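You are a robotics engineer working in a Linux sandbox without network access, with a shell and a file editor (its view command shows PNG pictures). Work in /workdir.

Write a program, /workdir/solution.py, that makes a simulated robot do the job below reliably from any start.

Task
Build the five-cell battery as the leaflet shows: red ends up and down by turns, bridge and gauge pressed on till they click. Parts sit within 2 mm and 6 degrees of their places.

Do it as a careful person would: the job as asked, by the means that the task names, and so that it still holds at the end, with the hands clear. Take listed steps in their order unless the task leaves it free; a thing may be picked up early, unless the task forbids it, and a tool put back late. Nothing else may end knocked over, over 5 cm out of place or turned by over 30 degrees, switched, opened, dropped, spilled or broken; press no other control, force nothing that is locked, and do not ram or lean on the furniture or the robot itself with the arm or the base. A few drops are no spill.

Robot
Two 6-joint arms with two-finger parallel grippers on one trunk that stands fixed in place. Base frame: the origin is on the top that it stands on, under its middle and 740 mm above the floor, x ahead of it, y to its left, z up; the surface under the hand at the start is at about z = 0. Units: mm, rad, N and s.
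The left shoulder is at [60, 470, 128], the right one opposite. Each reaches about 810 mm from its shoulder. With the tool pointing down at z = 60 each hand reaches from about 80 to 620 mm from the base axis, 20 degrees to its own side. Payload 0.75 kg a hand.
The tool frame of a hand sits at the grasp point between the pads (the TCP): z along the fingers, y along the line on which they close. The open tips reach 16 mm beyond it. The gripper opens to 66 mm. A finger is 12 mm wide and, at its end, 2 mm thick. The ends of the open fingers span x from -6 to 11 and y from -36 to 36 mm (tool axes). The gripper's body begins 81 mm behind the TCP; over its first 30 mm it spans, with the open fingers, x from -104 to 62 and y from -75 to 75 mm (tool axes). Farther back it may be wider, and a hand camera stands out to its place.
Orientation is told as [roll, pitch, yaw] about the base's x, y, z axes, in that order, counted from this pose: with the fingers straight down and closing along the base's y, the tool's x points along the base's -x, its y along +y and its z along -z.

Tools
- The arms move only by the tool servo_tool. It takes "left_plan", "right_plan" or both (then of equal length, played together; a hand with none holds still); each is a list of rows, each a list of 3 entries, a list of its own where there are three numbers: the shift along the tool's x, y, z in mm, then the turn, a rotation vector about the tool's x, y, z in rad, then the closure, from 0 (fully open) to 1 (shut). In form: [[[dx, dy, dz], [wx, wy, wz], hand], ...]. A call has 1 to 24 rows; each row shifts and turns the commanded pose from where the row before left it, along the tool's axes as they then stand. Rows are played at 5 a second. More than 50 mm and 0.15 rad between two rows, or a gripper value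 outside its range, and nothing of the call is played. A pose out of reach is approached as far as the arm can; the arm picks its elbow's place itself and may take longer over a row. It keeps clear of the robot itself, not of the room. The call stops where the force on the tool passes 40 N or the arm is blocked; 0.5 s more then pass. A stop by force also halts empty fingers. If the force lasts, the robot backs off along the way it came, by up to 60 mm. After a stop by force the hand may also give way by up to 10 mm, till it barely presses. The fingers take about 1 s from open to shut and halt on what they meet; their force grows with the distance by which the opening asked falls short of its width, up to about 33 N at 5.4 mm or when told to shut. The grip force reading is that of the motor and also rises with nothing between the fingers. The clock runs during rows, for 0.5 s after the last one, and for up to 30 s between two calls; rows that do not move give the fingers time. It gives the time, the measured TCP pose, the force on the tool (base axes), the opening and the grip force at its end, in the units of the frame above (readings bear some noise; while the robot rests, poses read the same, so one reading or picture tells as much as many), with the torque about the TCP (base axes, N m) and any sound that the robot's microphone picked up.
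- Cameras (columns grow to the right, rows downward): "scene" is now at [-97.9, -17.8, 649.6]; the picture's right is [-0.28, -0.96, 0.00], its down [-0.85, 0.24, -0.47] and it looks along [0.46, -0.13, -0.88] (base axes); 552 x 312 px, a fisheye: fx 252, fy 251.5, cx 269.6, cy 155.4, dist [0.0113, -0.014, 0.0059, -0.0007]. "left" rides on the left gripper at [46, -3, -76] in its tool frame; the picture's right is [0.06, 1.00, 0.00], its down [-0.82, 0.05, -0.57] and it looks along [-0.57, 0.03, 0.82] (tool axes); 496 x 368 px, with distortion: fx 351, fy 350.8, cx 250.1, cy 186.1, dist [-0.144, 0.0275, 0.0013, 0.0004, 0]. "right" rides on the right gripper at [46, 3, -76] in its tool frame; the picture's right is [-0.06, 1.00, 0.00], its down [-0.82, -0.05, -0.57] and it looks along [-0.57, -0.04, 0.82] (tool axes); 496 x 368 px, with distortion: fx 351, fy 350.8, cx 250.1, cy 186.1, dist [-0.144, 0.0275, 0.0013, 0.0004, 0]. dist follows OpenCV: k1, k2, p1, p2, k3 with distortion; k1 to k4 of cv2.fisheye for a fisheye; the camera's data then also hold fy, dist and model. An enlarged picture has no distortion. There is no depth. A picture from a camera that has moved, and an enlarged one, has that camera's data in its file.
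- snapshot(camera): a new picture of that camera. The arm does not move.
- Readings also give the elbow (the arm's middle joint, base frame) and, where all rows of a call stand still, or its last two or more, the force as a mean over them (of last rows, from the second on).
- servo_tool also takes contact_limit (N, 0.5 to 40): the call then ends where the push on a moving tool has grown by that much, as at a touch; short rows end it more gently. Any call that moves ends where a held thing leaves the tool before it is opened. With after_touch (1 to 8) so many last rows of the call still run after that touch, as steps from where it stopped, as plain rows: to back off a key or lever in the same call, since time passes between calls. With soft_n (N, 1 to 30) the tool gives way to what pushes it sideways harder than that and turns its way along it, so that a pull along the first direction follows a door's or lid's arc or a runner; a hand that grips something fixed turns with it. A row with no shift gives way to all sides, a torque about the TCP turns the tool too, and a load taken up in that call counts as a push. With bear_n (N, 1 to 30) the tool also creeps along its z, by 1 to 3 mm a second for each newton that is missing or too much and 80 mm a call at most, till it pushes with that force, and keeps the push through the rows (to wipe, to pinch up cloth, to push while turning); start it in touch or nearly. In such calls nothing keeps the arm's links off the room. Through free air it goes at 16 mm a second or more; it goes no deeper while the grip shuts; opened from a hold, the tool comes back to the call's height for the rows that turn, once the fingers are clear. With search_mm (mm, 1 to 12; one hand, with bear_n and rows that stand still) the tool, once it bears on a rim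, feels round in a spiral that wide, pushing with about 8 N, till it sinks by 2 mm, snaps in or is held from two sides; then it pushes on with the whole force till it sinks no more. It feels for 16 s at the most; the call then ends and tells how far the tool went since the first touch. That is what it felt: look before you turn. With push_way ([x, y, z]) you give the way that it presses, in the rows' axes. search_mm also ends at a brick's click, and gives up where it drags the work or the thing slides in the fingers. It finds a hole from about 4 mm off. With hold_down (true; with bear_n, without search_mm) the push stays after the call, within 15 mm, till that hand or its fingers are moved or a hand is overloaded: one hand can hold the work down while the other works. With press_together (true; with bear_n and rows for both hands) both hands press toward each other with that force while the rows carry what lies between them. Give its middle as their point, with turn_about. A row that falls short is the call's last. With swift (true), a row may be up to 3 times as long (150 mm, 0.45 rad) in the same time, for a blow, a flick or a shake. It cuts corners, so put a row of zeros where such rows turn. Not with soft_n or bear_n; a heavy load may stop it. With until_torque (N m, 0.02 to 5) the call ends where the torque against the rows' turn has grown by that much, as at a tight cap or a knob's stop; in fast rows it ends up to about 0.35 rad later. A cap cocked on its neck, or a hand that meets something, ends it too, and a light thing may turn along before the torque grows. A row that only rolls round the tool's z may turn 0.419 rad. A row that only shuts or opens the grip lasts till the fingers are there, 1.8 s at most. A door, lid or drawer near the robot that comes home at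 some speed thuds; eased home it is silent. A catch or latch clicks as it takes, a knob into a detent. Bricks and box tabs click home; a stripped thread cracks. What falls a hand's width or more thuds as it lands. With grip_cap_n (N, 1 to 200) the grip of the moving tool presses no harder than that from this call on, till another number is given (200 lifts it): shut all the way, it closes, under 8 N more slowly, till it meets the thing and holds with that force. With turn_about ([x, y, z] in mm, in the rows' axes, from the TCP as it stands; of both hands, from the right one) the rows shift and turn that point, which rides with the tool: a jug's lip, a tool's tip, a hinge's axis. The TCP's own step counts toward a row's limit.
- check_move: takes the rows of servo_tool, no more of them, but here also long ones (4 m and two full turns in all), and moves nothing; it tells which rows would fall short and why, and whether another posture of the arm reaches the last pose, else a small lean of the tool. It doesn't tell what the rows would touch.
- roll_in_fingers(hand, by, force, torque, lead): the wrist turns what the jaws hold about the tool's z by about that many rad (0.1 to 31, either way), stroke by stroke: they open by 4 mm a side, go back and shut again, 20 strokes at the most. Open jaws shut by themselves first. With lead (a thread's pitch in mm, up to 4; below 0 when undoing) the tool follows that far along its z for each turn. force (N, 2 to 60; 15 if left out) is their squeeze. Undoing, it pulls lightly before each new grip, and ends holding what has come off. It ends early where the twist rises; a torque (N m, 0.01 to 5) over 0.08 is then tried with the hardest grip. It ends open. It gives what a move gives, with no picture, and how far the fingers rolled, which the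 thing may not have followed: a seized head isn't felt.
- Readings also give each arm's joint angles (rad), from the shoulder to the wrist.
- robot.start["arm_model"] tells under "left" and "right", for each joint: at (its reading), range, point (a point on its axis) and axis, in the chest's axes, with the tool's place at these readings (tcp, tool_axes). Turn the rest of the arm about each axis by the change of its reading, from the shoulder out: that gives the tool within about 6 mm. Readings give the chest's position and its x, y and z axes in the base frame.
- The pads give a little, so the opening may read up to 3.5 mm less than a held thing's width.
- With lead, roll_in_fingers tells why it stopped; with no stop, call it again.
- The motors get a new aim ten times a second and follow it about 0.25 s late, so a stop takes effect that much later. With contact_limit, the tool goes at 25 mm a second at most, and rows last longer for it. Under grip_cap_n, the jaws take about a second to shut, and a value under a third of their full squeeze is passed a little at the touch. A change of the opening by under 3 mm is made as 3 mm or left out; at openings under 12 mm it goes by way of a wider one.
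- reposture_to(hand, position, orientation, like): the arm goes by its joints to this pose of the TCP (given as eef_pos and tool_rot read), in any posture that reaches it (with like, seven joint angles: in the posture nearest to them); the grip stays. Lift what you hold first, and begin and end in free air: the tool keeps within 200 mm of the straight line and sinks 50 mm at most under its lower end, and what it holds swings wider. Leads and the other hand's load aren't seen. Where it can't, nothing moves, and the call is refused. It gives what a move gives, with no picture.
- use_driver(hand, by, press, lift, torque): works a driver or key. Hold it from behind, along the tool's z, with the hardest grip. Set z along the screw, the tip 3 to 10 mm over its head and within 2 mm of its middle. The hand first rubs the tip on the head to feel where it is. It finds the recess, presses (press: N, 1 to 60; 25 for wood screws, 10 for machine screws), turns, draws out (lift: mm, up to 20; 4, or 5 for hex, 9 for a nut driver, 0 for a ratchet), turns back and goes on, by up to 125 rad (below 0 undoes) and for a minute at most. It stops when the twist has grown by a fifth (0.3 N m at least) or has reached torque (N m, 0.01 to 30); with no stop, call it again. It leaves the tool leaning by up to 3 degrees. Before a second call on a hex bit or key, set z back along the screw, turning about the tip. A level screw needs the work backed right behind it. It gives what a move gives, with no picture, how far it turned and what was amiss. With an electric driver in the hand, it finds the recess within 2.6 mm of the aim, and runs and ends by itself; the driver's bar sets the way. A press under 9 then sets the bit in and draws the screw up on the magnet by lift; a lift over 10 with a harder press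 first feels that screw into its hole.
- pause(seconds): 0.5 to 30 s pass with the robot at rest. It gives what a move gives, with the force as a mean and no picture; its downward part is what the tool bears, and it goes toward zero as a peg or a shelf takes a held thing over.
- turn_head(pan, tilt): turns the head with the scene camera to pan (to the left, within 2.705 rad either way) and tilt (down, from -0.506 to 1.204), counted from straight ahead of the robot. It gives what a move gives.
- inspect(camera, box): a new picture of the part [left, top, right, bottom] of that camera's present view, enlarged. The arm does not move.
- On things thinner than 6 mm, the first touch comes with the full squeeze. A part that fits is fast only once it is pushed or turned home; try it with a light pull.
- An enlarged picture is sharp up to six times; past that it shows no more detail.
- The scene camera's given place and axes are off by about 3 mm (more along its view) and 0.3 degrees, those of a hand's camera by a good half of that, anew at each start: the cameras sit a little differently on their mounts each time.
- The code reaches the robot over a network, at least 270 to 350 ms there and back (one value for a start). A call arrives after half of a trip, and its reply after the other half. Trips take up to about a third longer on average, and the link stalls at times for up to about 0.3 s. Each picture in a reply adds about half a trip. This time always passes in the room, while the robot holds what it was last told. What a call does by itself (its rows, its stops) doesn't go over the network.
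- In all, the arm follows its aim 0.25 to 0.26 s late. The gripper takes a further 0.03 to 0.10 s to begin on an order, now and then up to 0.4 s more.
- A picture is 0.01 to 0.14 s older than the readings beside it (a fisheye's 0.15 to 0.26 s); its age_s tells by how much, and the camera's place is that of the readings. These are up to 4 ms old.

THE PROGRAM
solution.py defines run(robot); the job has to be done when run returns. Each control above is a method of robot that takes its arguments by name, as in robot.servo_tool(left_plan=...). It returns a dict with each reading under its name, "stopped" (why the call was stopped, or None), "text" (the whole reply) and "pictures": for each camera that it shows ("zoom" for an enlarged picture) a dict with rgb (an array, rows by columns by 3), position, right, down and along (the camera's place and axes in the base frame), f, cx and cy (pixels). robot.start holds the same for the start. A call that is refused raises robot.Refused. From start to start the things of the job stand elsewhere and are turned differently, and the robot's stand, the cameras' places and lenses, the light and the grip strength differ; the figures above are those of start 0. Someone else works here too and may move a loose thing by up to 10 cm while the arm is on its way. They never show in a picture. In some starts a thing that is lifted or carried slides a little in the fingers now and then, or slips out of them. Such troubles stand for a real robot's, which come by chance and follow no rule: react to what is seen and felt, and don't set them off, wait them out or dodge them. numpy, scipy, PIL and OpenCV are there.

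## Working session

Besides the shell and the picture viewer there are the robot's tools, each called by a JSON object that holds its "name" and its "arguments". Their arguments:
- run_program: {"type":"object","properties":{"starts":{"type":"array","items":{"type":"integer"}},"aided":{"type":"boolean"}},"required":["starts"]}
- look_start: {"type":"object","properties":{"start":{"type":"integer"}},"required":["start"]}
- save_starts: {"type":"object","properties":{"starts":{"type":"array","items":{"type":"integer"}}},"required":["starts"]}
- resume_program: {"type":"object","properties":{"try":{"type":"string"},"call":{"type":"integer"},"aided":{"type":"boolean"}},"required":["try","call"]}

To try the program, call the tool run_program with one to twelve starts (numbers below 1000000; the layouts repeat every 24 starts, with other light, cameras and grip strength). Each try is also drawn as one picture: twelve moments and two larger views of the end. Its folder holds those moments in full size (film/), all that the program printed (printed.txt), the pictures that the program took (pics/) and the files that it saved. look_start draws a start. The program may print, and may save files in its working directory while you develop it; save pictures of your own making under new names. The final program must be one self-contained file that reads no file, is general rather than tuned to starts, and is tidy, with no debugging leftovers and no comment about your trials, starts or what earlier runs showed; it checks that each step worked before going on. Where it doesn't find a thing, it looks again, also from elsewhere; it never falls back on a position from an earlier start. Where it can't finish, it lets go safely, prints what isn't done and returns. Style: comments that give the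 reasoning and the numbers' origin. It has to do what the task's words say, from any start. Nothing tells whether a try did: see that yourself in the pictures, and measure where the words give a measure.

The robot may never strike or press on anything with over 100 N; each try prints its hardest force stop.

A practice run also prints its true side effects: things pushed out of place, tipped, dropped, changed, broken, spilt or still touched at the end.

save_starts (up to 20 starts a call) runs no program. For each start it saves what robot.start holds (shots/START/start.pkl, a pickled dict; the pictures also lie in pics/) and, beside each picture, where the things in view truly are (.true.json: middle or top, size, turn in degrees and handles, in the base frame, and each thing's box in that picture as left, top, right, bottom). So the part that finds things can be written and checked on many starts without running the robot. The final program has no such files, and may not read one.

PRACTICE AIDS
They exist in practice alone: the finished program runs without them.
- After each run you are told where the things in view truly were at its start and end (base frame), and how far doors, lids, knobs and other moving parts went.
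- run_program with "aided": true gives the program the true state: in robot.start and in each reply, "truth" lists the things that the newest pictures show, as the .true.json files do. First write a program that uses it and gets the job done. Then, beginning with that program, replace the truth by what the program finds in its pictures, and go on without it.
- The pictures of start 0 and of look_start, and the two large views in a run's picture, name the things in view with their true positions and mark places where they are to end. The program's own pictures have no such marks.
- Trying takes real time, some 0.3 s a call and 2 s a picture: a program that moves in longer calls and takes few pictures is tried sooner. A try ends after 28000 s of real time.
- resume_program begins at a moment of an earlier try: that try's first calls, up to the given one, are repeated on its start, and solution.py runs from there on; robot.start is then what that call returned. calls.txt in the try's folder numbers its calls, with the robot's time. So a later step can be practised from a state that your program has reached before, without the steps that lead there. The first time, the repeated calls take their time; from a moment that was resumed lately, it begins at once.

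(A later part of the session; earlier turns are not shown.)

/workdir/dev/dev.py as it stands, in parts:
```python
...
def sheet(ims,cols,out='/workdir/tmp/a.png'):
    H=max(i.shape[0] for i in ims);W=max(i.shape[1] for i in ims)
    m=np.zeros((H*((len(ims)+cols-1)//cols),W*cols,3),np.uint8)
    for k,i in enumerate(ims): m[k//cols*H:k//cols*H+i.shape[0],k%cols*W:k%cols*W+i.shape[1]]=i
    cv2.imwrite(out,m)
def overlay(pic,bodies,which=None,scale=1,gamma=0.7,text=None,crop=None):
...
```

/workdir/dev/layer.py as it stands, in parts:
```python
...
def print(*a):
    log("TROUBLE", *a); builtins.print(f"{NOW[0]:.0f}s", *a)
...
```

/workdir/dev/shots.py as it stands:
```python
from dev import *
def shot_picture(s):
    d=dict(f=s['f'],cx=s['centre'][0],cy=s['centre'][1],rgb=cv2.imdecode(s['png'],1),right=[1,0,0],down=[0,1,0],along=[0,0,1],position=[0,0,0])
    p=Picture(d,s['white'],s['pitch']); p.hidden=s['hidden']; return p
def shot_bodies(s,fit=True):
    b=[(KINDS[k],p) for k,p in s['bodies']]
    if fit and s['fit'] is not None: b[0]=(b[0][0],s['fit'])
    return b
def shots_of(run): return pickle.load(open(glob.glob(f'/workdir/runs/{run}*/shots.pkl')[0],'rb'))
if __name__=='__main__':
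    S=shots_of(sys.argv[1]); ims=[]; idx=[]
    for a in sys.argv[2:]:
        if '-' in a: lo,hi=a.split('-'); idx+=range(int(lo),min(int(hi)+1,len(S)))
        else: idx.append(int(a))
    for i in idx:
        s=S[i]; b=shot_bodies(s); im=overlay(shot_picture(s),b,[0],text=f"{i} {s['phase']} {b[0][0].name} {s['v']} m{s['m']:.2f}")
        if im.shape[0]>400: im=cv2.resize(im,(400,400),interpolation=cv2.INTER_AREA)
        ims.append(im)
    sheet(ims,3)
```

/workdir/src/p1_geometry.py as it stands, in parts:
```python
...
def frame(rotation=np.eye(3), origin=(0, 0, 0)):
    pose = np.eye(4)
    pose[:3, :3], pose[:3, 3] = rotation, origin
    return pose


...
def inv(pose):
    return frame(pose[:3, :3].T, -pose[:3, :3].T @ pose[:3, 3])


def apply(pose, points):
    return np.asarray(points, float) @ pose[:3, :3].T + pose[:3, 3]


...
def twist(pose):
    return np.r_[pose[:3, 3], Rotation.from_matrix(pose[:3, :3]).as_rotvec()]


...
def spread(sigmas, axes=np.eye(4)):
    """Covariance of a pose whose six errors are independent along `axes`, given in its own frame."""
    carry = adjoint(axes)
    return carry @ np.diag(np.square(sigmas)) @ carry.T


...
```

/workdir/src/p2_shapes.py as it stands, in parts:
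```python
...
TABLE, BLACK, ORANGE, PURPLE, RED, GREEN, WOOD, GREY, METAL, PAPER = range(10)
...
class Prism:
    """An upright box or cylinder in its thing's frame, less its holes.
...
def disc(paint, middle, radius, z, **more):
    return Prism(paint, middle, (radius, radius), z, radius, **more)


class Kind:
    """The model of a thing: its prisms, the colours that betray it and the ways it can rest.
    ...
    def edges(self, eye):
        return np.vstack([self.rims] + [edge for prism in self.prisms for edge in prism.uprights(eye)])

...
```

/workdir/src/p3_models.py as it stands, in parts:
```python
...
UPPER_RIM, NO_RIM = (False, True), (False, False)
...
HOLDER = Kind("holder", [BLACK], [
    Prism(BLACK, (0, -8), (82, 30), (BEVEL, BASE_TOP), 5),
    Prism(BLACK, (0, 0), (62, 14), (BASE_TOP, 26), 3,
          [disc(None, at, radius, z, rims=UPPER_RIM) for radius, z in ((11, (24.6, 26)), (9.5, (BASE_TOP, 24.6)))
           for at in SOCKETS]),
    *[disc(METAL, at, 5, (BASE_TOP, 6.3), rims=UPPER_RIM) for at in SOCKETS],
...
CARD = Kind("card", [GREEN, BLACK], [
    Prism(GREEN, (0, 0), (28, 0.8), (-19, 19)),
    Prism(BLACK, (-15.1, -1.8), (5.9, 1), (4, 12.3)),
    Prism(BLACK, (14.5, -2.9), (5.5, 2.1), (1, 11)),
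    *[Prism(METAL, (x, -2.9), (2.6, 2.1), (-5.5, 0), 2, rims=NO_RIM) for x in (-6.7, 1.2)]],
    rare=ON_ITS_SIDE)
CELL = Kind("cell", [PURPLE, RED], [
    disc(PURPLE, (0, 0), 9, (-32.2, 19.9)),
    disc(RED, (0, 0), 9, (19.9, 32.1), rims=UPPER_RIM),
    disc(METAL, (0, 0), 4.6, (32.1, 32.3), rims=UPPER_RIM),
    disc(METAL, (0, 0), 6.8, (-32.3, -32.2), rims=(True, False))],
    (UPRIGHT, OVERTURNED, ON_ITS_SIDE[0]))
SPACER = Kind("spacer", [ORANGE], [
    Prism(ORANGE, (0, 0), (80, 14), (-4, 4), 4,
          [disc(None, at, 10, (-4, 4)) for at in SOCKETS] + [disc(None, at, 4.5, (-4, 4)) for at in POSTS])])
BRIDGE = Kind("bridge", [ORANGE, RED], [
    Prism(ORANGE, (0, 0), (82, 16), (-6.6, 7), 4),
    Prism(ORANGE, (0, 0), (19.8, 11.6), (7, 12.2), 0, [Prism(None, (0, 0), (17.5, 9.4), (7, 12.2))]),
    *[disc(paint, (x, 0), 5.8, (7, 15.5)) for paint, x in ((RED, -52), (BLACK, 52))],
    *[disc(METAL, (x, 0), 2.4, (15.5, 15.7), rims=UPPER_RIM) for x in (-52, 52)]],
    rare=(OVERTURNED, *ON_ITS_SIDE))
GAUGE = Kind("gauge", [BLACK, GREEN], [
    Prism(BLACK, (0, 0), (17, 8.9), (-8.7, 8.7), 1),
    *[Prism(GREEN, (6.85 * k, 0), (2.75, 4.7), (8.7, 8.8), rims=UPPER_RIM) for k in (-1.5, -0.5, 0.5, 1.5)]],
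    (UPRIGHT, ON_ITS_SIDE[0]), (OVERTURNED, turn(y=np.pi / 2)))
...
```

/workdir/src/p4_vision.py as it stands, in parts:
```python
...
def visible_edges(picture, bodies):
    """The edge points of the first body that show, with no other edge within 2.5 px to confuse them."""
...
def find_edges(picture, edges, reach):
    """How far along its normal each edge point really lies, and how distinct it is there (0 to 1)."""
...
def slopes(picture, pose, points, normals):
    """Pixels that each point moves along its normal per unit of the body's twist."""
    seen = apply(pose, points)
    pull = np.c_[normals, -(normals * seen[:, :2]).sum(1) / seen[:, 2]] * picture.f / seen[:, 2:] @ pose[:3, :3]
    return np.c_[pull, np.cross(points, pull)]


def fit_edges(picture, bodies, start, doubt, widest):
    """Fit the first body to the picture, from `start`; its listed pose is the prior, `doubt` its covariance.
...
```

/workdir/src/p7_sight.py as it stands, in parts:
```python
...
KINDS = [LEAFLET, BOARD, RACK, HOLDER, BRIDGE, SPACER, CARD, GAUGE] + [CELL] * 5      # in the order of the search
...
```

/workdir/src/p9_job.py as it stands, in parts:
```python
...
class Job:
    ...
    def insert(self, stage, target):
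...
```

View /workdir/tmp/a.png

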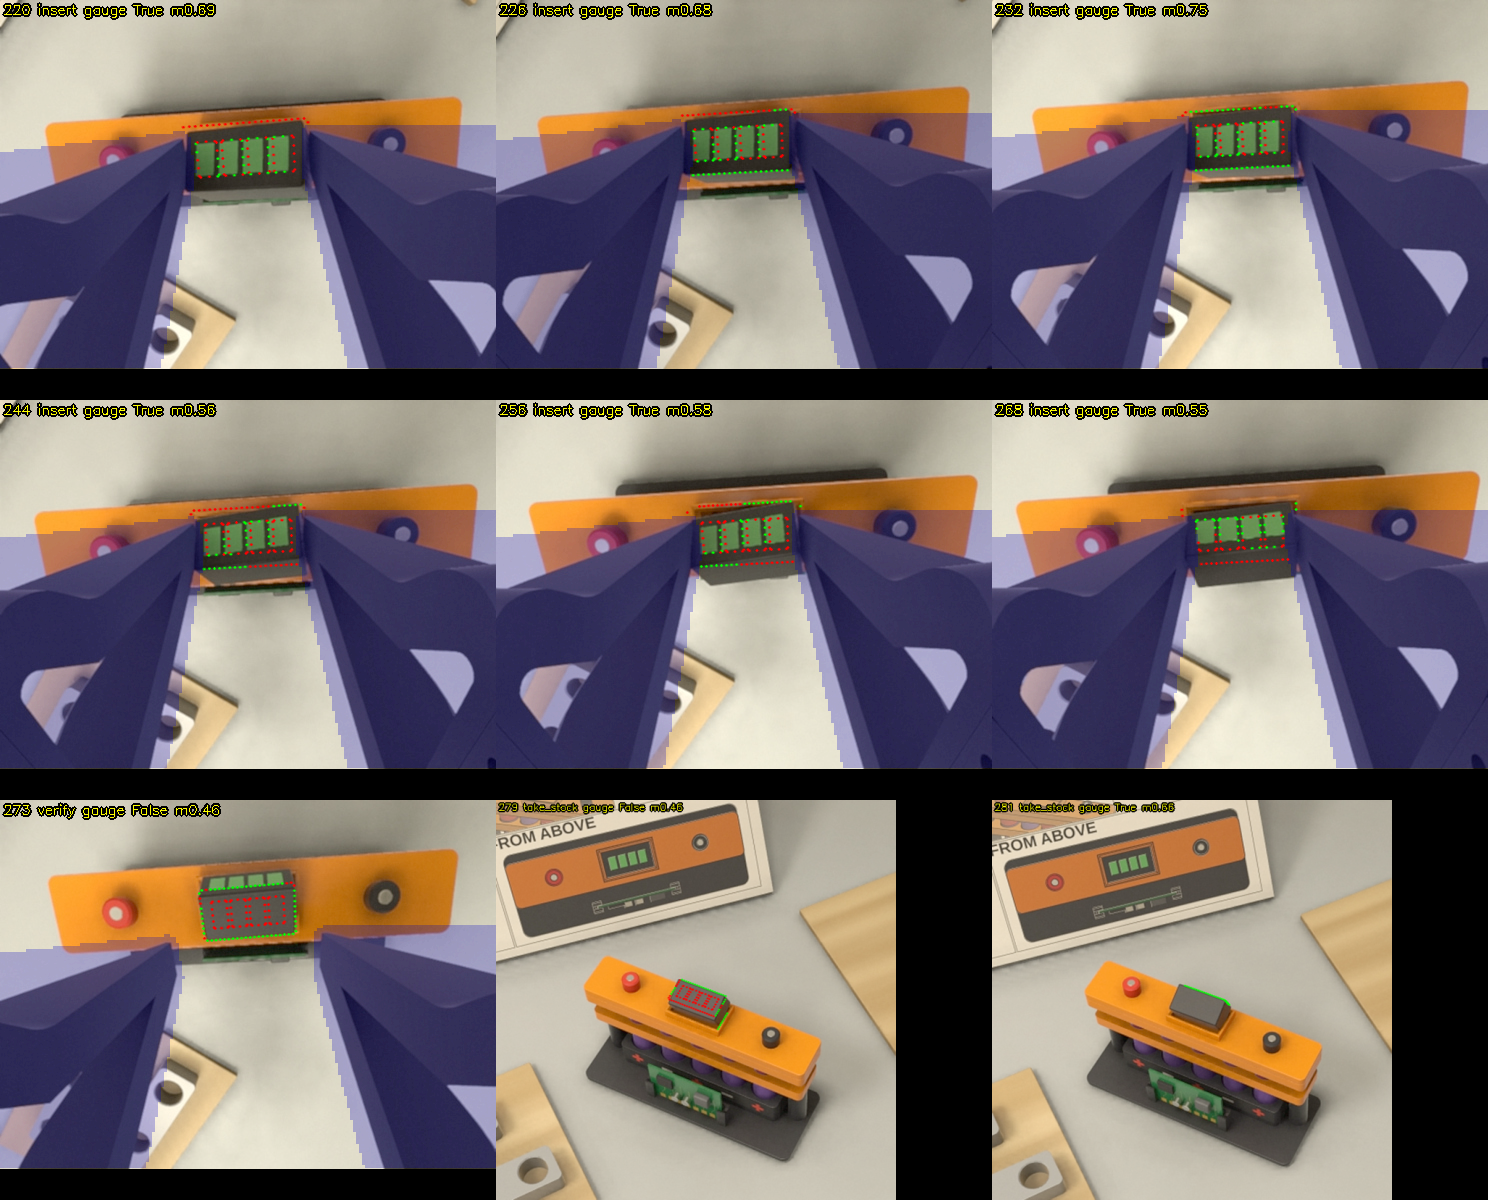

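```bash
cd /workdir; for s in 9 0 13; do echo == $s; awk '/DO insert the gauge/{f=1} f' runs/019_start$s/log.txt | grep -v -E "head (gauge|holder)|hand holder|head bridge|STATE" | sed 's/dq \[[^]]*\] //; s/  */ /g; s/sig.*//' | cut -c1-120 | awk '/DO release/{exit} 1'; done; grep -n "hand bridge" runs/019_start9/log.txt | head -3
```

```text
== 9
518s c347 DO insert the gauge @[ 293. -189. 94.] up[0.01 0. 1. ]
521s c348 follow n9 at [ 294. -188. 142.] err [0.4 0.2 0.3] F [-3.5, -3.1, -0.8] w 16.80
521s c350 #220 hand bridge True m0.88 q0.95 n1 moved [-0.7 0.4 -0.3] [ 0. 0.2 -0.1] 
521s c350 #222 hand gauge True m0.87 q0.78 n1 moved [-1. 0. 0.7] [ 0. -0.4 -0. ] 
524s c351 follow n4 at [ 294. -186. 120.] err [-0.7 0.6 0.2] F [0.7, 1.1, 1.7] w 16.80
524s c353 #226 hand bridge True m0.94 q0.95 n1 moved [-0.1 -0.2 -0.1] [ 0. -0. -0.] 
524s c353 #228 hand gauge True m0.84 q0.74 n1 moved [ 0.2 0. -0.2] [ 0. -0.7 -0.1] 
527s c354 follow n2 at [ 293. -186. 115.] err [-0.7 0.4 -0.6] F [0.1, 0.2, 1.9] w 16.80
529s c355 follow n2 at [ 294. -185. 116.] err [-0.2 1.3 0.8] F [-1.5, -2.0, -0.6] w 16.80
530s c356 follow n2 at [ 294. -186. 116.] err [-0.3 0.8 0.8] F [-1.5, -0.2, 0.1] w 16.80
532s c357 follow n2 at [ 294. -186. 114.] err [-0. 1. 1.6] F [-0.2, 0.1, 10.3] w 16.80
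533s c358 follow n2 at [ 294. -186. 114.] err [0.3 0.9 4.3] F [-1.7, -2.3, 16.9] w 16.80
533s c360 #232 hand bridge True m0.92 q0.94 n1 moved [-0.1 0.1 0. ] [-0. -0.1 -0.1] 
533s c360 #234 hand gauge True m0.83 q0.71 n1 moved [ 0.2 0. -0.2] [ 0. -0.6 -0. ] 
533s c360 NOTE height 5.82
536s c361 follow n2 at [ 294. -186. 120.] err [-0.5 0.1 -0.8] F [-0.5, -1.2, -2.0] w 16.80
536s c363 #238 hand bridge True m0.93 q0.94 n1 moved [-0.1 -0. 0.1] [-0. 0. -0.] 
536s c363 #240 hand gauge True m0.84 q0.71 n1 moved [ 0.1 0. -0.2] [-0. -0.3 -0. ] 
539s c364 follow n2 at [ 294. -186. 116.] err [-0.1 0.6 0.2] F [0.5, 0.2, 2.0] w 16.80
540s c365 follow n2 at [ 295. -187. 117.] err [ 0.6 -0.1 0.4] F [-2.3, -2.6, -1.9] w 16.80
542s c366 follow n2 at [ 295. -186. 117.] err [0.7 0.1 0.4] F [1.2, 1.7, -0.3] w 16.80
543s c367 follow n2 at [ 295. -187. 113.] err [ 0.6 -0.1 -0.2] F [0.8, -0.1, 1.4] w 16.80
544s c368 follow n2 at [ 295. -187. 111.] err [ 0.3 -0.1 1.2] F [1.2, 1.1, 1.0] w 16.80
546s c369 follow n2 at [ 295. -186. 110.] err [0.7 0.2 3.1] F [-0.2, -1.7, 12.6] w 16.80
546s c371 #244 hand bridge True m0.94 q0.94 n1 moved [-0.4 -0. -0.3] [-0. -0.2 -0.1] 
546s c371 #246 hand gauge True m0.81 q0.66 n1 moved [ 0.2 -0. -0.3] [ 0. -0.5 0. ] 
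546s c371 NOTE height 1.57
549s c372 follow n2 at [ 295. -186. 110.] err [0.6 0.1 4.5] F [-1.0, -2.6, 13.5] w 16.80
550s c373 follow n3 at [ 295. -186. 110.] err [0.7 0.1 7.4] F [-1.5, -3.4, 14.7] w 16.80
552s c374 TEXT servo_tool ['heard: snap']
552s c374 follow n4 at [ 295. -186. 109.] err [ 0.5 -0.3 9.5] F [-3.4, -5.7, 26.7] w 16.80
== 0
572s c400 DO insert the gauge @[ 270. -149. 93.] up[ 0. -0.01 1. ]
576s c401 follow n13 at [ 286. -147. 134.] err [ 4.6 -4.8 -3.2] F [-3.1, -4.8, -1.7] w 16.80
576s c403 #223 hand bridge True m0.90 q0.91 n1 moved [-0.7 -0.1 0.7] [-0.1 0.1 0.2] 
576s c403 #225 hand gauge True m0.84 q0.89 n1 moved [-0. -0.1 -0.3] [ 0.1 -0.4 -0.1] 
579s c404 follow n3 at [ 282. -139. 114.] err [-0.1 2. -1.9] F [0.7, 0.6, 1.2] w 16.80
579s c406 #229 hand bridge True m0.94 q0.92 n1 moved [-0.3 0. -0.5] [ 0. -0. -0.3] 
579s c406 #231 hand gauge True m0.83 q0.87 n1 moved [ 0. -0. -0.1] [-0. -0.4 -0. ] 
582s c407 follow n2 at [ 282. -140. 110.] err [-0.9 1.3 -1.8] F [3.3, 3.8, 0.1] w 16.80
584s c408 follow n2 at [ 282. -141. 110.] err [-0.6 0.7 -2.1] F [1.4, 2.6, -1.1] w 16.80
585s c409 follow n2 at [ 283. -142. 110.] err [ 0.3 -0.1 -1.7] F [3.2, 3.6, -1.3] w 16.80
587s c410 follow n2 at [ 283. -140. 110.] err [0.2 1.3 0.8] F [3.3, 3.8, 1.0] w 16.80
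588s c411 follow n2 at [ 283. -140. 109.] err [0.6 1.2 3.4] F [-0.4, 0.5, 3.8] w 16.80
588s c413 #235 hand bridge True m0.91 q0.88 n1 moved [-0.1 0.1 -0.4] [ 0. -0.1 -0.1] 
588s c413 #237 hand gauge True m0.83 q0.84 n1 moved [-0.5 -0. 0.3] [-0. 0.9 -0. ] 
588s c413 NOTE height 4.78
591s c414 follow n3 at [ 282. -140. 116.] err [-0.2 0.9 -0.8] F [2.3, 2.4, -1.1] w 16.80
591s c416 #241 hand bridge True m0.94 q0.95 n1 moved [ 0.2 -0.2 -0.3] [ 0. -0.1 -0.1] 
591s c416 #243 hand gauge True m0.85 q0.84 n1 moved [ 0. -0. 0.6] [-0. 0.6 0. ] 
594s c417 follow n2 at [ 283. -140. 115.] err [0.4 0.8 3.6] F [0.1, 1.4, 2.2] w 16.80
596s c418 follow n2 at [ 283. -142. 113.] err [ 0.3 -0.6 1.3] F [1.0, 0.2, 0.6] w 16.80
597s c419 follow n2 at [ 282. -142. 110.] err [-0. -0.8 -1.5] F [-1.5, -2.9, -0.2] w 16.80
599s c420 follow n2 at [ 283. -142. 109.] err [ 0.3 -0.3 0.6] F [1.6, 1.5, 1.1] w 16.80
600s c421 follow n2 at [ 282. -142. 107.] err [-0.6 -0.5 1. ] F [0.8, 1.1, 1.4] w 16.80
602s c422 follow n2 at [ 282. -142. 106.] err [-0.7 -0.5 2.9] F [1.1, 0.8, 11.6] w 16.80
602s c424 #247 hand bridge True m0.91 q0.91 n1 moved [-0.1 0.2 -0.1] [-0. 0. -0.1] 
602s c424 #249 hand gauge True m0.83 q0.81 n1 moved [-0.1 -0. 0. ] [0. 0.2 0. ] 
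602s c424 NOTE height 1.53
604s c425 follow n2 at [ 282. -142. 105.] err [-0.7 -0.3 4.6] F [-1.6, -2.3, 11.3] w 16.80
606s c426 TEXT servo_tool ['heard: snap']
606s c426 follow n3 at [ 282. -142. 105.] err [-0.5 -0.3 6.8] F [1.3, -3.0, 22.3] w 16.80
== 13
935s c668 DO insert the gauge @[ 292. -193. 94.] up[-0. -0.01 1. ]
940s c669 follow n19 at [ 300. -185. 139.] err [-1.2 -0.8 -2. ] F [-1.6, -1.6, -1.2] w 32.90
940s c671 #444 hand bridge True m0.94 q0.90 n1 moved [-0.6 0.5 0.1] [-0.4 0.1 -0.1] 
940s c671 #446 hand gauge True m0.91 q0.82 n1 moved [ 0. 0.6 -0.7] [-0.7 0.1 -0.2] 
943s c672 follow n3 at [ 305. -187. 121.] err [ 3.9 -2.9 -0.2] F [0.5, 0.9, 2.6] w 32.90
943s c674 #450 hand bridge True m0.95 q0.93 n1 moved [ 0.1 0. -0.1] [-0.3 0.1 -0.1] 
943s c674 #452 hand gauge True m0.91 q0.82 n1 moved [ 0. -0.2 0.2] [-0.5 0.1 -0.1] 
946s c675 follow n2 at [ 304. -186. 117.] err [ 3.1 -1.6 1.1] F [1.1, 1.7, 1.7] w 32.90
948s c676 follow n2 at [ 302. -185. 115.] err [ 1.4 -0.7 -1.4] F [2.5, 2.4, 0.4] w 32.90
949s c677 follow n2 at [ 302. -185. 116.] err [ 1.1 -0.6 -0.6] F [-0.5, -1.2, -1.6] w 32.90
950s c678 follow n2 at [ 301. -185. 114.] err [ 0.5 -0.6 0.4] F [0.6, -0.3, 1.5] w 32.90
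952s c679 follow n2 at [ 301. -185. 112.] err [ 0.5 -0.7 2.2] F [-1.7, 0.2, 9.6] w 32.90
954s c680 follow n3 at [ 301. -185. 112.] err [ 0.5 -0.5 5. ] F [-2.2, -2.2, 15.2] w 32.90
954s c682 #456 hand bridge True m0.80 q0.65 n1 moved [ 0.2 -0.2 0.2] [-0.1 0. -0. ] 
954s c682 #458 hand gauge True m0.90 q0.82 n1 moved [ 0. -0.2 0.3] [-0.3 0. -0. ] 
954s c682 NOTE height 3.63
956s c683 follow n2 at [ 300. -184. 121.] err [-0.8 0.5 0.1] F [0.6, 0.5, -3.1] w 32.90
956s c685 #462 hand bridge True m0.89 q0.83 n1 moved [0.2 0.1 0. ] [ 0. -0. -0.1] 
956s c685 #464 hand gauge True m0.86 q0.73 n1 moved [ 0. -0.1 0.1] [ 0.1 0. -0. ] 
959s c686 follow n2 at [ 301. -185. 117.] err [ 0.3 -0.4 0.9] F [0.2, 0.4, 0.9] w 32.90
961s c687 follow n2 at [ 302. -185. 115.] err [ 1. -0.7 -1. ] F [1.4, 2.8, -0.2] w 32.90
962s c688 follow n2 at [ 301. -185. 116.] err [-0.5 -0.5 0. ] F [1.9, 1.6, -0.8] w 32.90
964s c689 follow n2 at [ 300. -185. 113.] err [-1. -0.9 -0.5] F [1.8, 0.2, 1.2] w 32.90
965s c690 follow n2 at [ 300. -184. 112.] err [-1. 0.3 1.3] F [-2.4, -2.3, 3.1] w 32.90
966s c691 follow n2 at [ 300. -184. 109.] err [-0.7 0.2 1.6] F [0.0, 0.0, 5.6] w 32.90
968s c692 follow n2 at [ 300. -184. 108.] err [-0.5 0.4 4.2] F [-2.2, -0.7, 14.1] w 32.90
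968s c694 #468 hand bridge True m0.80 q0.65 n1 moved [ 0. -0.2 -0.1] [-0.1 0. -0. ] 
968s c694 #470 hand gauge True m0.93 q0.88 n1 moved [ 0. -0.5 0.7] [-1. 0. -0.] 
968s c694 NOTE height 0.69
971s c695 follow n2 at [ 300. -184. 109.] err [-0.5 -0.1 4. ] F [-0.4, 0.1, 8.8] w 32.90
972s c696 TEXT servo_tool ['heard: snap']
972s c696 follow n3 at [ 300. -184. 108.] err [-0.6 0. 5.8] F [-3.6, -3.8, 17.4] w 32.90
413:390s c266   #187 hand bridge True m0.93 q0.96 n2 moved [-1.6 -3.9 -1.2] [-0.5  0.7  0.3] sig [2.8 2.9 1.3]
415:393s c268   #188 hand bridge True m0.93 q0.94 n1 moved [-0.3 -0.1 -0.3] [-0. -0. -0.] sig [0.4 0.4 0.6]
425:404s c276   #192 hand bridge True m0.93 q0.89 n1 moved [-0.  -0.3  0.8] [-0.2  0.4  0. ] sig [1.  0.5 1.6]
```

```bash
cd /workdir; grep -l -i -E "left the (tool|fingers)|thud" runs/*/log.txt runs/*/printed.txt 2>/dev/null; grep -h -i -E "left the (tool|fingers)|thud" runs/*/log.txt | cut -c1-220 | head; ls runs/019_start9 | head -30 | tr '\n' ' '; for s in 9 0 7; do grep -E "DO (pick|put_down)|TROUBLE|NOTE height" runs/019_start$s/log.txt | sed 's/ up\[[^]]*\]//; s/skew.*dir//; s/NOTE height/h/; s/DO //; s/ c[0-9]* / /; s/  */ /g' | cut -c1-70 | tr '\n' ';'; echo; echo; done
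```

```text
runs/014_start9/log.txt
runs/014_start9/printed.txt
294s c188 TEXT servo_tool ['stopped in row 6 (right hand): the held thing left the tool; the commanded pose is now the measured one']
<run_path>.Trouble: the arm stopped: stopped in row 6 (right hand): the held thing left the tool; the commanded pose is now the measured one
calls.txt film film.png log.txt pics printed.txt shots.pkl solution.py state_c125.pkl state_c160.pkl state_c194.pkl state_c229.pkl state_c264.pkl state_c28.pkl state_c295.pkl state_c379.pkl state_c58.pkl state_c93.pkl 44s pick card@[ 224. -356. 25.] cost 3.4 [ 0. 0. -1.];80s h 0.96;86s pick cell@[256. -44. 38.] cost 3.3 [-0. -0. -1.];130s h 0.31;136s pick cell@[313. -20. 38.] cost 3.3 [-0. 0. -1.];173s h 0.60;180s pick cell@[258. 7. 38.] cost 3.4 [-0. 0. -1.];222s h -0.02;228s pick cell@[316. 32. 38.] cost 3.7 [0. 0. 1.];274s h -0.17;281s pick cell@[260. 58. 38.] cost 3.7 [-0. -0. 1.];328s h 0.24;334s pick spacer@[ 289. -389. 11.] cost 5.1 [ 0. 0. -1.];378s h 0.81;384s pick bridge@[ 352. -387. 13.] cost 4.1 [ 0. 0. -1.];419s h 0.27;428s pick gauge@[ 226. -508. 10.] cost 14.1 [-0. -1. -0.];450s put_down @[ 140. -130. 9.];468s pick gauge@[ 140. -129. 9.] cost 10.1 [-0. -0.6 -0.8];483s put_down @[ 160. -210. 9.];504s pick gauge@[ 161. -208. 9.] cost 4.8 [ 0. 0. -1.];533s h 5.82;546s h 1.57;

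47s pick card@[ 221. -408. 25.] cost 3.5 [ 0. 0. -1.];90s h 0.76;96s pick cell@[315. -16. 38.] cost 3.4 [-0. 0. -1.];141s h 0.89;147s pick cell@[259. 9. 38.] cost 3.3 [-0. 0. -1.];191s h 0.96;197s pick cell@[154. -44. 9.] cost 12.2 [-0. -1. -0.];229s put_down @[ 220. -270. 9.];259s pick cell@[ 221. -267. 10.] cost 7.9 [-0. -0.6 -0.8];308s h 0.61;314s pick cell@[315. 34. 38.] cost 3.8 [-0. 0. 1.];366s h 1.68;373s pick cell@[257. 59. 38.] cost 3.7 [-0. -0. 1.];418s h 2.51;438s h 2.35;445s pick spacer@[ 283. -431. 11.] cost 5.0 [-0. 0. -1.];494s h 0.28;500s pick bridge@[ 354. -399. 12.] cost 4.6 [ 0. 0. -1.];541s h -0.52;554s pick gauge@[ 203. -487. 13.] cost 5.6 [ 0.34 -0. -0.94];588s h 4.78;602s h 1.53;

54s pick card@[ 235. -366. 26.] cost 3.4 [ 0. 0. -1.];95s h 1.95;101s pick cell@[258. -41. 38.] cost 3.3 [-0. -0. -1.];144s h 1.19;150s pick cell@[258. 9. 38.] cost 3.3 [-0. -0. -1.];192s h 2.23;198s pick cell@[313. -16. 38.] cost 3.3 [-0. 0. -1.];240s h 1.50;247s pick cell@[314. 35. 38.] cost 3.6 [-0. -0. 1.];291s h 2.18;298s pick cell@[257. 60. 38.] cost 3.6 [-0. -0. 1.];342s h 2.59;363s h 2.19;369s pick spacer@[ 295. -410. 10.] cost 5.0 [ 0. 0. -1.];413s h 1.86;420s pick bridge@[ 357. -411. 13.] cost 4.4 [ 0. 0. -1.];452s h 0.98;463s pick gauge@[ 200. -510. 14.] cost 6.4 [ 0. 0.34 -0.94];501s h 7.98;513s h 5.56;526s h 5.22;539s h 1.89;553s TROUBLE Taking stock anew: not all is in its place after the gaug;560s pick gauge@[ 336. -205. 12.] cost 8.3 [-0. -0.6 -0.8];577s TROUBLE Taking stock anew: the gauge is not where it was.;624s pick gauge@[ 323. -179. 19.] cost 20.9 [-0. -0.94 0.34];649s TROUBLE Taking stock anew: the gauge has to be gripped in another;661s TROUBLE Taking stock anew: no grip reaches the gauge.;676s TROUBLE Taking stock anew: no grip reaches the gauge.;712s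 pick gauge@[ 317. -177. 19.] cost 36.1 [-0. -0.94 0.34];739s TROUBLE Taking stock anew: the gauge has to be gripped in another;748s TROUBLE Taking stock anew: no grip reaches the gauge.;
```

```bash
cd /workdir/dev; cat refit.py; cat > /tmp/v.py <<'E'
import sys; sys.path.insert(0,'/workdir/dev')
from shots import *
S=shots_of('019_start9'); ims=[]
for i in (188,226,228,246):
    s=S[i]; b=shot_bodies(s); ims.append(overlay(shot_picture(s),b,[0] if i!=188 else [],scale=4,crop=620,text=str(i)))
sheet(ims,2)
E
python /tmp/v.py
```

```text
from shots import *
def remeasure(s):
    pic=shot_picture(s); b=shot_bodies(s,False); S=Sight.__new__(Sight); Belief.__init__(S,None,[k for k,_ in b]); S.put(S.head,None,np.eye(4),np.zeros((6,6)))
    for t,(k,p) in zip(S.things,b): S.put(t,None,p,np.zeros((6,6)))
    S.loosen(S.things[0],s['S']); t0=time.time(); v=S.measure(pic,S.head,S.things[0]); return v,twist(inv(b[0][1])@S.things[0].pose),time.time()-t0
if __name__=='__main__':
    S=shots_of(sys.argv[1])
    for i in sys.argv[2:]: print(i,remeasure(S[int(i)]))
```

View /workdir/tmp/a.png

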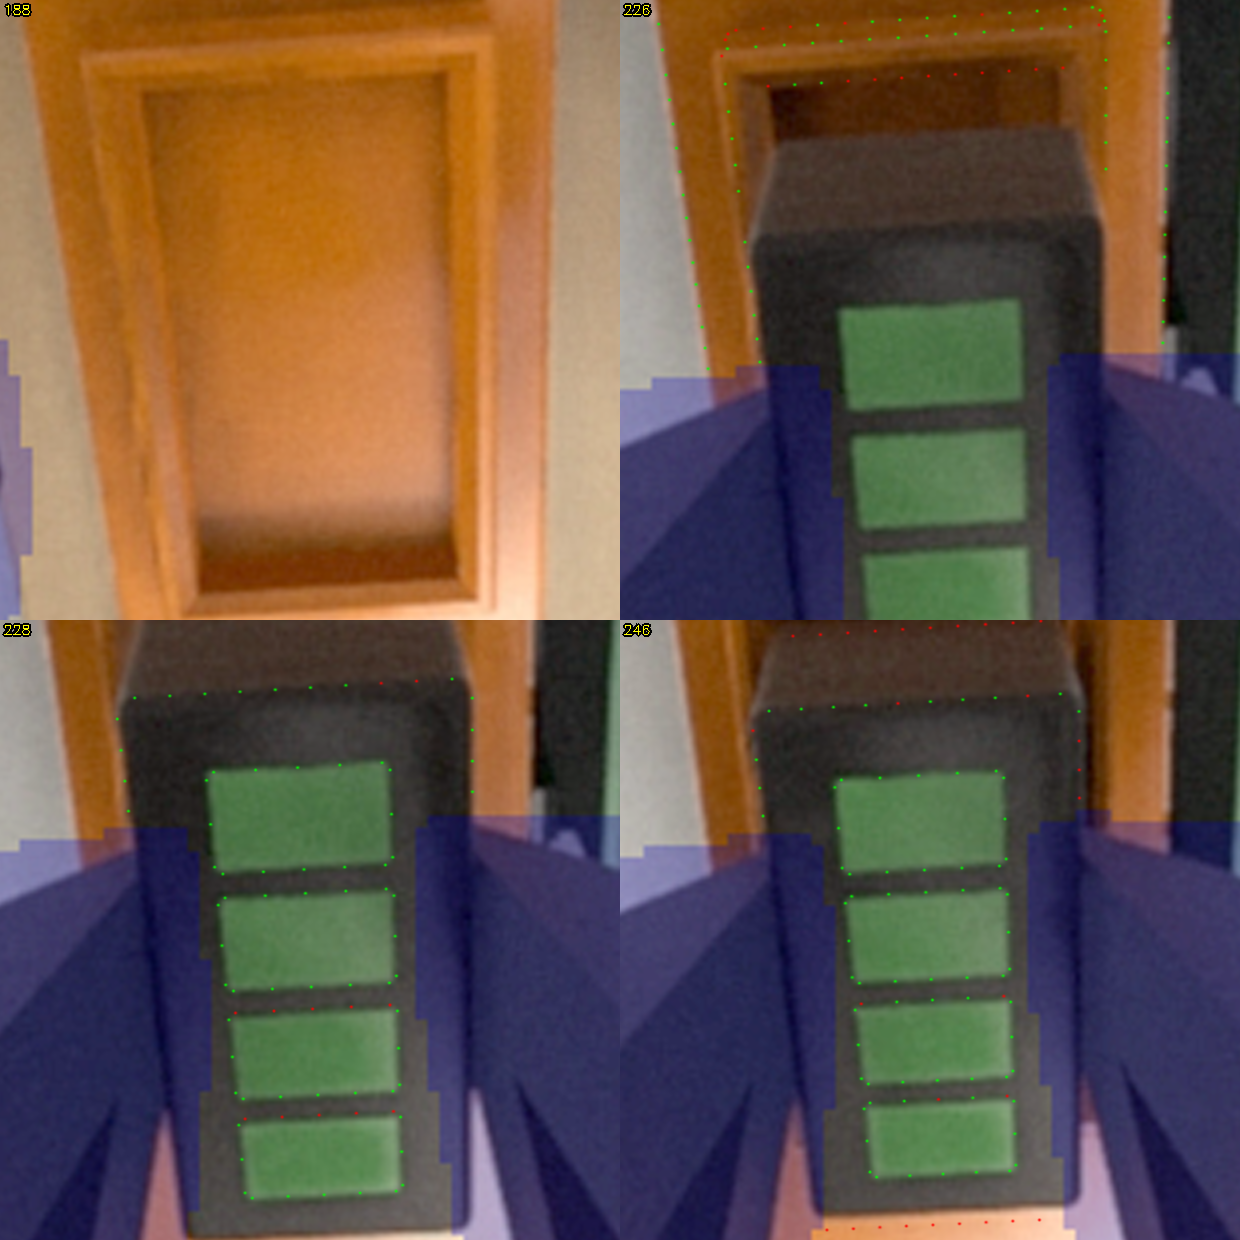

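```bash
cd /workdir/dev; cat > dims4.py <<'E'
from shots import *
from scipy.spatial import cKDTree
def views_of(kind,cam,runs,least=0.75,most=40):
    V=[]
    for r in runs:
        for i,s in enumerate(shots_of(r)):
            if KINDS[s['bodies'][0][0]] is kind and s['cam']==cam and s['v'] and s['m']>least: V.append((r,i,s))
    V=V[::max(1,len(V)//most)]
    return [dict(id=(r,i),pic=shot_picture(s),T=s['fit'],T0=s['fit'],others=shot_bodies(s)[1:],phase=s['phase']) for r,i,s in V]
def bundle(make,par,views,fixed=(),rounds=(4,3,3,3),depth=0.02):
    keys=[k for k in par if k not in fixed]
    for reach in rounds:
        H=np.eye(len(keys)); b=np.zeros(len(keys)); K=make(**par); Ks={k:make(**{**par,k:par[k]+1e-5}) for k in keys}
        for v in views:
            pic=v['pic']; mid=apply(v['T0'],K.middle)
            z=mid/np.linalg.norm(mid); x=np.cross([0,1,0],z); x/=np.linalg.norm(x)
            doubt=spread([2,2,depth*np.linalg.norm(mid)]+[.1]*3,inv(v['T0'])@frame(np.array([x,np.cross(z,x),z]).T,mid))
            F=fit_edges(pic,[(K,v['T0'])]+v['others'],v['T'],doubt,reach)
            if F is None: continue
            v['T']=F.pose; v['q']=F.quality; v['dz']=np.linalg.norm(apply(F.pose,K.middle))/np.linalg.norm(mid)-1
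            E=visible_edges(pic,[(K,v['T'])]+v['others']); off,w=find_edges(pic,E,reach); J=slopes(pic,v['T'],E.points,E.normals)
            eye=inv(v['T'])[:3,3]; P0=K.edges(eye)[:,:3]; idx=cKDTree(P0).query(E.points)[1]; Jp=[]
            for k in keys:
                P1=Ks[k].edges(eye)[:,:3]
                Jp.append((((P1-P0)/1e-5)[idx]*J[:,:3]).sum(1) if len(P1)==len(P0) else 0*w)
            Jp=np.array(Jp).T; w=w/(1+(off/(reach/2))**2)**2; Fm=np.linalg.inv(doubt); sf=twist(inv(v['T0'])@v['T'])
            A=np.linalg.inv(J.T@(J*w[:,None])+Fm); C=Jp.T@(J*w[:,None])
            H+=Jp.T@(Jp*w[:,None])-C@A@C.T; b+=Jp.T@(w*off)-C@A@(J.T@(w*off)-Fm@sf)
        for k,x in zip(keys,np.linalg.solve(H,b)): par[k]+=x
        print(len(views),'q',np.mean([v.get('q',0) for v in views]).round(3),'dz%',(100*np.median([v.get('dz',0) for v in views])).round(2),{k:round(float(par[k]),2) for k in keys})
    print('sig',np.sqrt(np.diag(np.linalg.inv(H))))
RUNS=['019_start9','019_start0','019_start13','019_start7']
def gauge(a,b,lo,hi,p,u,v,h):
    return Kind("gauge",[BLACK,GREEN],[Prism(BLACK,(0,0),(a,b),(lo,hi),1),*[Prism(GREEN,(p*k,0),(u,v),(hi,hi+h),rims=UPPER_RIM) for k in (-1.5,-.5,.5,1.5)]])
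if __name__=='__main__':
    V=views_of(GAUGE,'hand',RUNS[:3],.7,60)
    bundle(gauge,dict(a=17.01,b=8.9,lo=-8.7,hi=8.7,p=6.85,u=2.75,v=4.7,h=.1),V,fixed=('hi',),rounds=(6,5,4,3,3,3))
    print([(v['id'][1],v['phase'][:3],round(v.get('q',0),2)) for v in V])
E
time python dims4.py
```

```text
31 q 0.859 dz% -0.03 {'a': 17.16, 'b': 8.94, 'lo': -8.34, 'p': 7.11, 'u': 2.7, 'v': 4.66, 'h': 0.33}
31 q 0.927 dz% 0.62 {'a': 17.18, 'b': 8.96, 'lo': -8.09, 'p': 7.13, 'u': 2.72, 'v': 4.6, 'h': 0.51}
31 q 0.928 dz% 0.6 {'a': 17.18, 'b': 8.95, 'lo': -8.06, 'p': 7.13, 'u': 2.72, 'v': 4.59, 'h': 0.57}
31 q 0.925 dz% 0.68 {'a': 17.17, 'b': 8.94, 'lo': -8.11, 'p': 7.13, 'u': 2.71, 'v': 4.58, 'h': 0.6}
31 q 0.922 dz% 0.59 {'a': 17.17, 'b': 8.94, 'lo': -8.16, 'p': 7.13, 'u': 2.71, 'v': 4.57, 'h': 0.62}
31 q 0.923 dz% 0.52 {'a': 17.17, 'b': 8.93, 'lo': -8.18, 'p': 7.13, 'u': 2.71, 'v': 4.57, 'h': 0.63}
sig [0.07 0.04 0.15 0.03 0.01 0.02 0.04]
[(205, 'pic', np.float64(0.9)), (206, 'pic', np.float64(0.92)), (208, 'put', np.float64(0.9)), (209, 'rel', np.float64(0.92)), (210, 'pic', np.float64(0.97)), (211, 'pic', np.float64(0.87)), (213, 'put', np.float64(0.97)), (214, 'rel', np.float64(0.98)), (215, 'pic', np.float64(0.88)), (216, 'pic', np.float64(0.94)), (222, 'ins', np.float64(0.97)), (228, 'ins', np.float64(0.82)), (234, 'ins', np.float64(0.8)), (240, 'ins', np.float64(0.84)), (246, 'ins', np.float64(0.88)), (252, 'ver', np.float64(0.81)), (218, 'pic', np.float64(0.98)), (219, 'pic', np.float64(0.98)), (225, 'ins', np.float64(0.97)), (231, 'ins', np.float64(0.97)), (237, 'ins', np.float64(0.96)), (243, 'ins', np.float64(0.97)), (249, 'ins', np.float64(0.85)), (439, 'pic', np.float64(0.98)), (440, 'pic', np.float64(0.98)), (446, 'ins', np.float64(0.97)), (452, 'ins', np.float64(0.89)), (458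, 'ins', np.float64(0.96)), (464, 'ins', np.float64(0.86)), (470, 'ins', np.float64(0.95)), (476, 'ver', np.float64(0.98))]
real	0m6.821s
user	0m6.471s
sys	0m0.271s
```

```bash
cd /workdir/dev; cat > dims5.py <<'E'
from dims4 import *
def cell(r,lo,band,hi,rt,ht,rb):
    return Kind("cell",[PURPLE,RED],[disc(PURPLE,(0,0),r,(lo,band)),disc(RED,(0,0),r,(band,hi),rims=UPPER_RIM),disc(METAL,(0,0),rt,(hi,hi+ht),rims=UPPER_RIM),disc(METAL,(0,0),rb,(lo-.1,lo),rims=(True,False))])
def bridge(a,b,lo,hi,sa,sb,sh,ia,ib,x,r,th,rm,mh):
    return Kind("bridge",[ORANGE,RED],[Prism(ORANGE,(0,0),(a,b),(lo,hi),4),Prism(ORANGE,(0,0),(sa,sb),(hi,sh),0,[Prism(None,(0,0),(ia,ib),(hi,sh))]),
      *[disc(p,(xx,0),r,(hi,th)) for p,xx in ((RED,-x),(BLACK,x))],*[disc(METAL,(xx,0),rm,(th,th+mh),rims=UPPER_RIM) for xx in (-x,x)]])
def spacer(a,b,h,r,rp,px,p):
    return Kind("spacer",[ORANGE],[Prism(ORANGE,(0,0),(a,b),(-h,h),4,[disc(None,(p*k,0),r,(-h,h)) for k in range(-2,3)]+[disc(None,(x,0),rp,(-h,h)) for x in (-px,px)])])
def holder(cy,a,b,bev,top,ba,bb,bh,rc,rs,ch,p,px,r1,h1,r2,h2,sx,sy,sh):
    S=[(p*k,0) for k in range(-2,3)]; P=[(-px,0),(px,0)]
    return Kind("holder",[BLACK],[Prism(BLACK,(0,cy),(a,b),(bev,top),5),Prism(BLACK,(0,0),(ba,bb),(top,bh),3,[disc(None,at,radius,z,rims=UPPER_RIM) for radius,z in ((rc,(ch,bh)),(rs,(top,ch))) for at in S]),
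      *[disc(METAL,at,5,(top,top+.3),rims=UPPER_RIM) for at in S],*[disc(BLACK,at,r1,(top,h1)) for at in P],*[disc(BLACK,at,r2,(h1,h2),rims=NO_RIM) for at in P],*[Prism(BLACK,(x,sy),(3.2,4),(top,sh)) for x in (-sx,sx)]])
def card(a,t,h,x1,w1,l1,u1,d1,x2,w2,l2,u2,d2):
    return Kind("card",[GREEN,BLACK],[Prism(GREEN,(0,0),(a,t),(-h,h)),Prism(BLACK,(x1,-t-d1),(w1,d1),(l1,u1)),Prism(BLACK,(x2,-t-d2),(w2,d2),(l2,u2)),*[Prism(METAL,(x,-2.9),(2.6,2.1),(-5.5,0),2,rims=NO_RIM) for x in (-6.7,1.2)]])
J=dict(cell=(CELL,cell,dict(r=9.01,lo=-32.2,band=19.9,hi=32.1,rt=4.6,ht=.2,rb=6.8),('hi',)),
 bridge=(BRIDGE,bridge,dict(a=82.01,b=16.01,lo=-6.6,hi=7,sa=19.8,sb=11.6,sh=12.2,ia=17.5,ib=9.4,x=52,r=5.8,th=15.5,rm=2.4,mh=.2),('hi','x')),
 spacer=(SPACER,spacer,dict(a=80.01,b=14.01,h=4.01,r=10,rp=4.5,px=72,p=24),('p',)),
 holder=(HOLDER,holder,dict(cy=-8,a=82.01,b=30.01,bev=.7,top=6,ba=62.01,bb=14.01,bh=26,rc=11,rs=9.5,ch=24.6,p=24,px=72,r1=6.4,h1=48.3,r2=3.9,h2=77,sx=28.25,sy=-28,sh=24.6),('p','top')),
 card=(CARD,card,dict(a=28.01,t=.8,h=19.01,x1=-15.1,w1=5.9,l1=4,u1=12.3,d1=1,x2=14.5,w2=5.5,l2=1,u2=11,d2=2.1),('a',)))
for name in sys.argv[1:]:
    kind,make,par,fixed=J[name]
    for cam in ('hand','head'):
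        print(name,cam); bundle(make,dict(par),views_of(kind,cam,RUNS,.8,50),fixed=fixed,rounds=(4,3,3))
E
time python dims5.py cell bridge spacer holder card | awk '/^(cell|bridge|spacer|holder|card)/{print;n=0;next} {n++; if(n==1) print substr($0,1,24); if(n==3) print}' | tr -d "'"
```

```text
cell hand
58 q 0.877 dz% -0.19 {r
58 q 0.88 dz% 0.14 {r: 9.11, lo: -31.07, band: 20.37, rt: 4.59, ht: 0.72, rb: 6.93}
cell head
51 q 0.905 dz% -0.52 {r
51 q 0.926 dz% -0.05 {r: 9.18, lo: -32.17, band: 20.48, rt: 4.65, ht: 0.39, rb: 6.98}
bridge hand
54 q 0.898 dz% 0.04 {a
54 q 0.927 dz% -0.93 {a: 81.47, b: 15.79, lo: -6.23, sa: 19.42, sb: 11.61, sh: 12.29, ia: 17.19, ib: 9.39, r: 5.86, th: 15.05, rm: 2.44, mh: 1.25}
bridge head
53 q 0.958 dz% 0.03 {a
53 q 0.963 dz% -0.3 {a: 81.91, b: 15.89, lo: -6.55, sa: 19.62, sb: 11.57, sh: 12.25, ia: 17.58, ib: 9.57, r: 5.85, th: 15.26, rm: 2.35, mh: 1.13}
spacer hand
25 q 0.873 dz% -0.0 {a
25 q 0.875 dz% -0.74 {a: 80.0, b: 13.89, h: 3.71, r: 9.91, rp: 4.41, px: 72.01}
spacer head
25 q 0.951 dz% -0.07 {a
25 q 0.943 dz% 0.39 {a: 80.06, b: 14.14, h: 4.06, r: 9.99, rp: 4.55, px: 72.01}
holder hand
59 q 0.909 dz% 0.12 {cy
59 q 0.912 dz% -0.55 {cy: -8.06, a: 81.67, b: 29.76, bev: 2.46, ba: 61.78, bb: 14.06, bh: 26.35, rc: 10.97, rs: 9.48, ch: 24.45, px: 72.09, r1: 6.36, h1: 47.99, r2: 3.84, h2: 77.0, sx: 28.19, sy: -27.91, sh: 23.39}
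holder head
52 q 0.86 dz% 0.33 {cy
52 q 0.861 dz% -0.15 {cy: -8.32, a: 81.83, b: 29.57, bev: -0.03, ba: 62.07, bb: 13.94, bh: 25.84, rc: 10.77, rs: 9.52, ch: 24.91, px: 72.24, r1: 6.56, h1: 48.28, r2: 4.0, h2: 77.0, sx: 28.24, sy: -28.41, sh: 25.57}
card hand
25 q 0.874 dz% -0.25 {t
25 q 0.858 dz% -0.19 {t: 0.85, h: 20.02, x1: -15.14, w1: 5.84, l1: 2.23, u1: 12.83, d1: 1.08, x2: 14.46, w2: 5.37, l2: 0.7, u2: 11.15, d2: 2.18}
card head
33 q 0.805 dz% 0.01 {t
33 q 0.851 dz% 0.09 {t: 0.79, h: 19.34, x1: -14.86, w1: 6.12, l1: 3.01, u1: 12.16, d1: 1.21, x2: 14.84, w2: 5.14, l2: 0.76, u2: 10.65, d2: 2.21}
real	0m56.564s
user	0m55.446s
sys	0m0.772s
```

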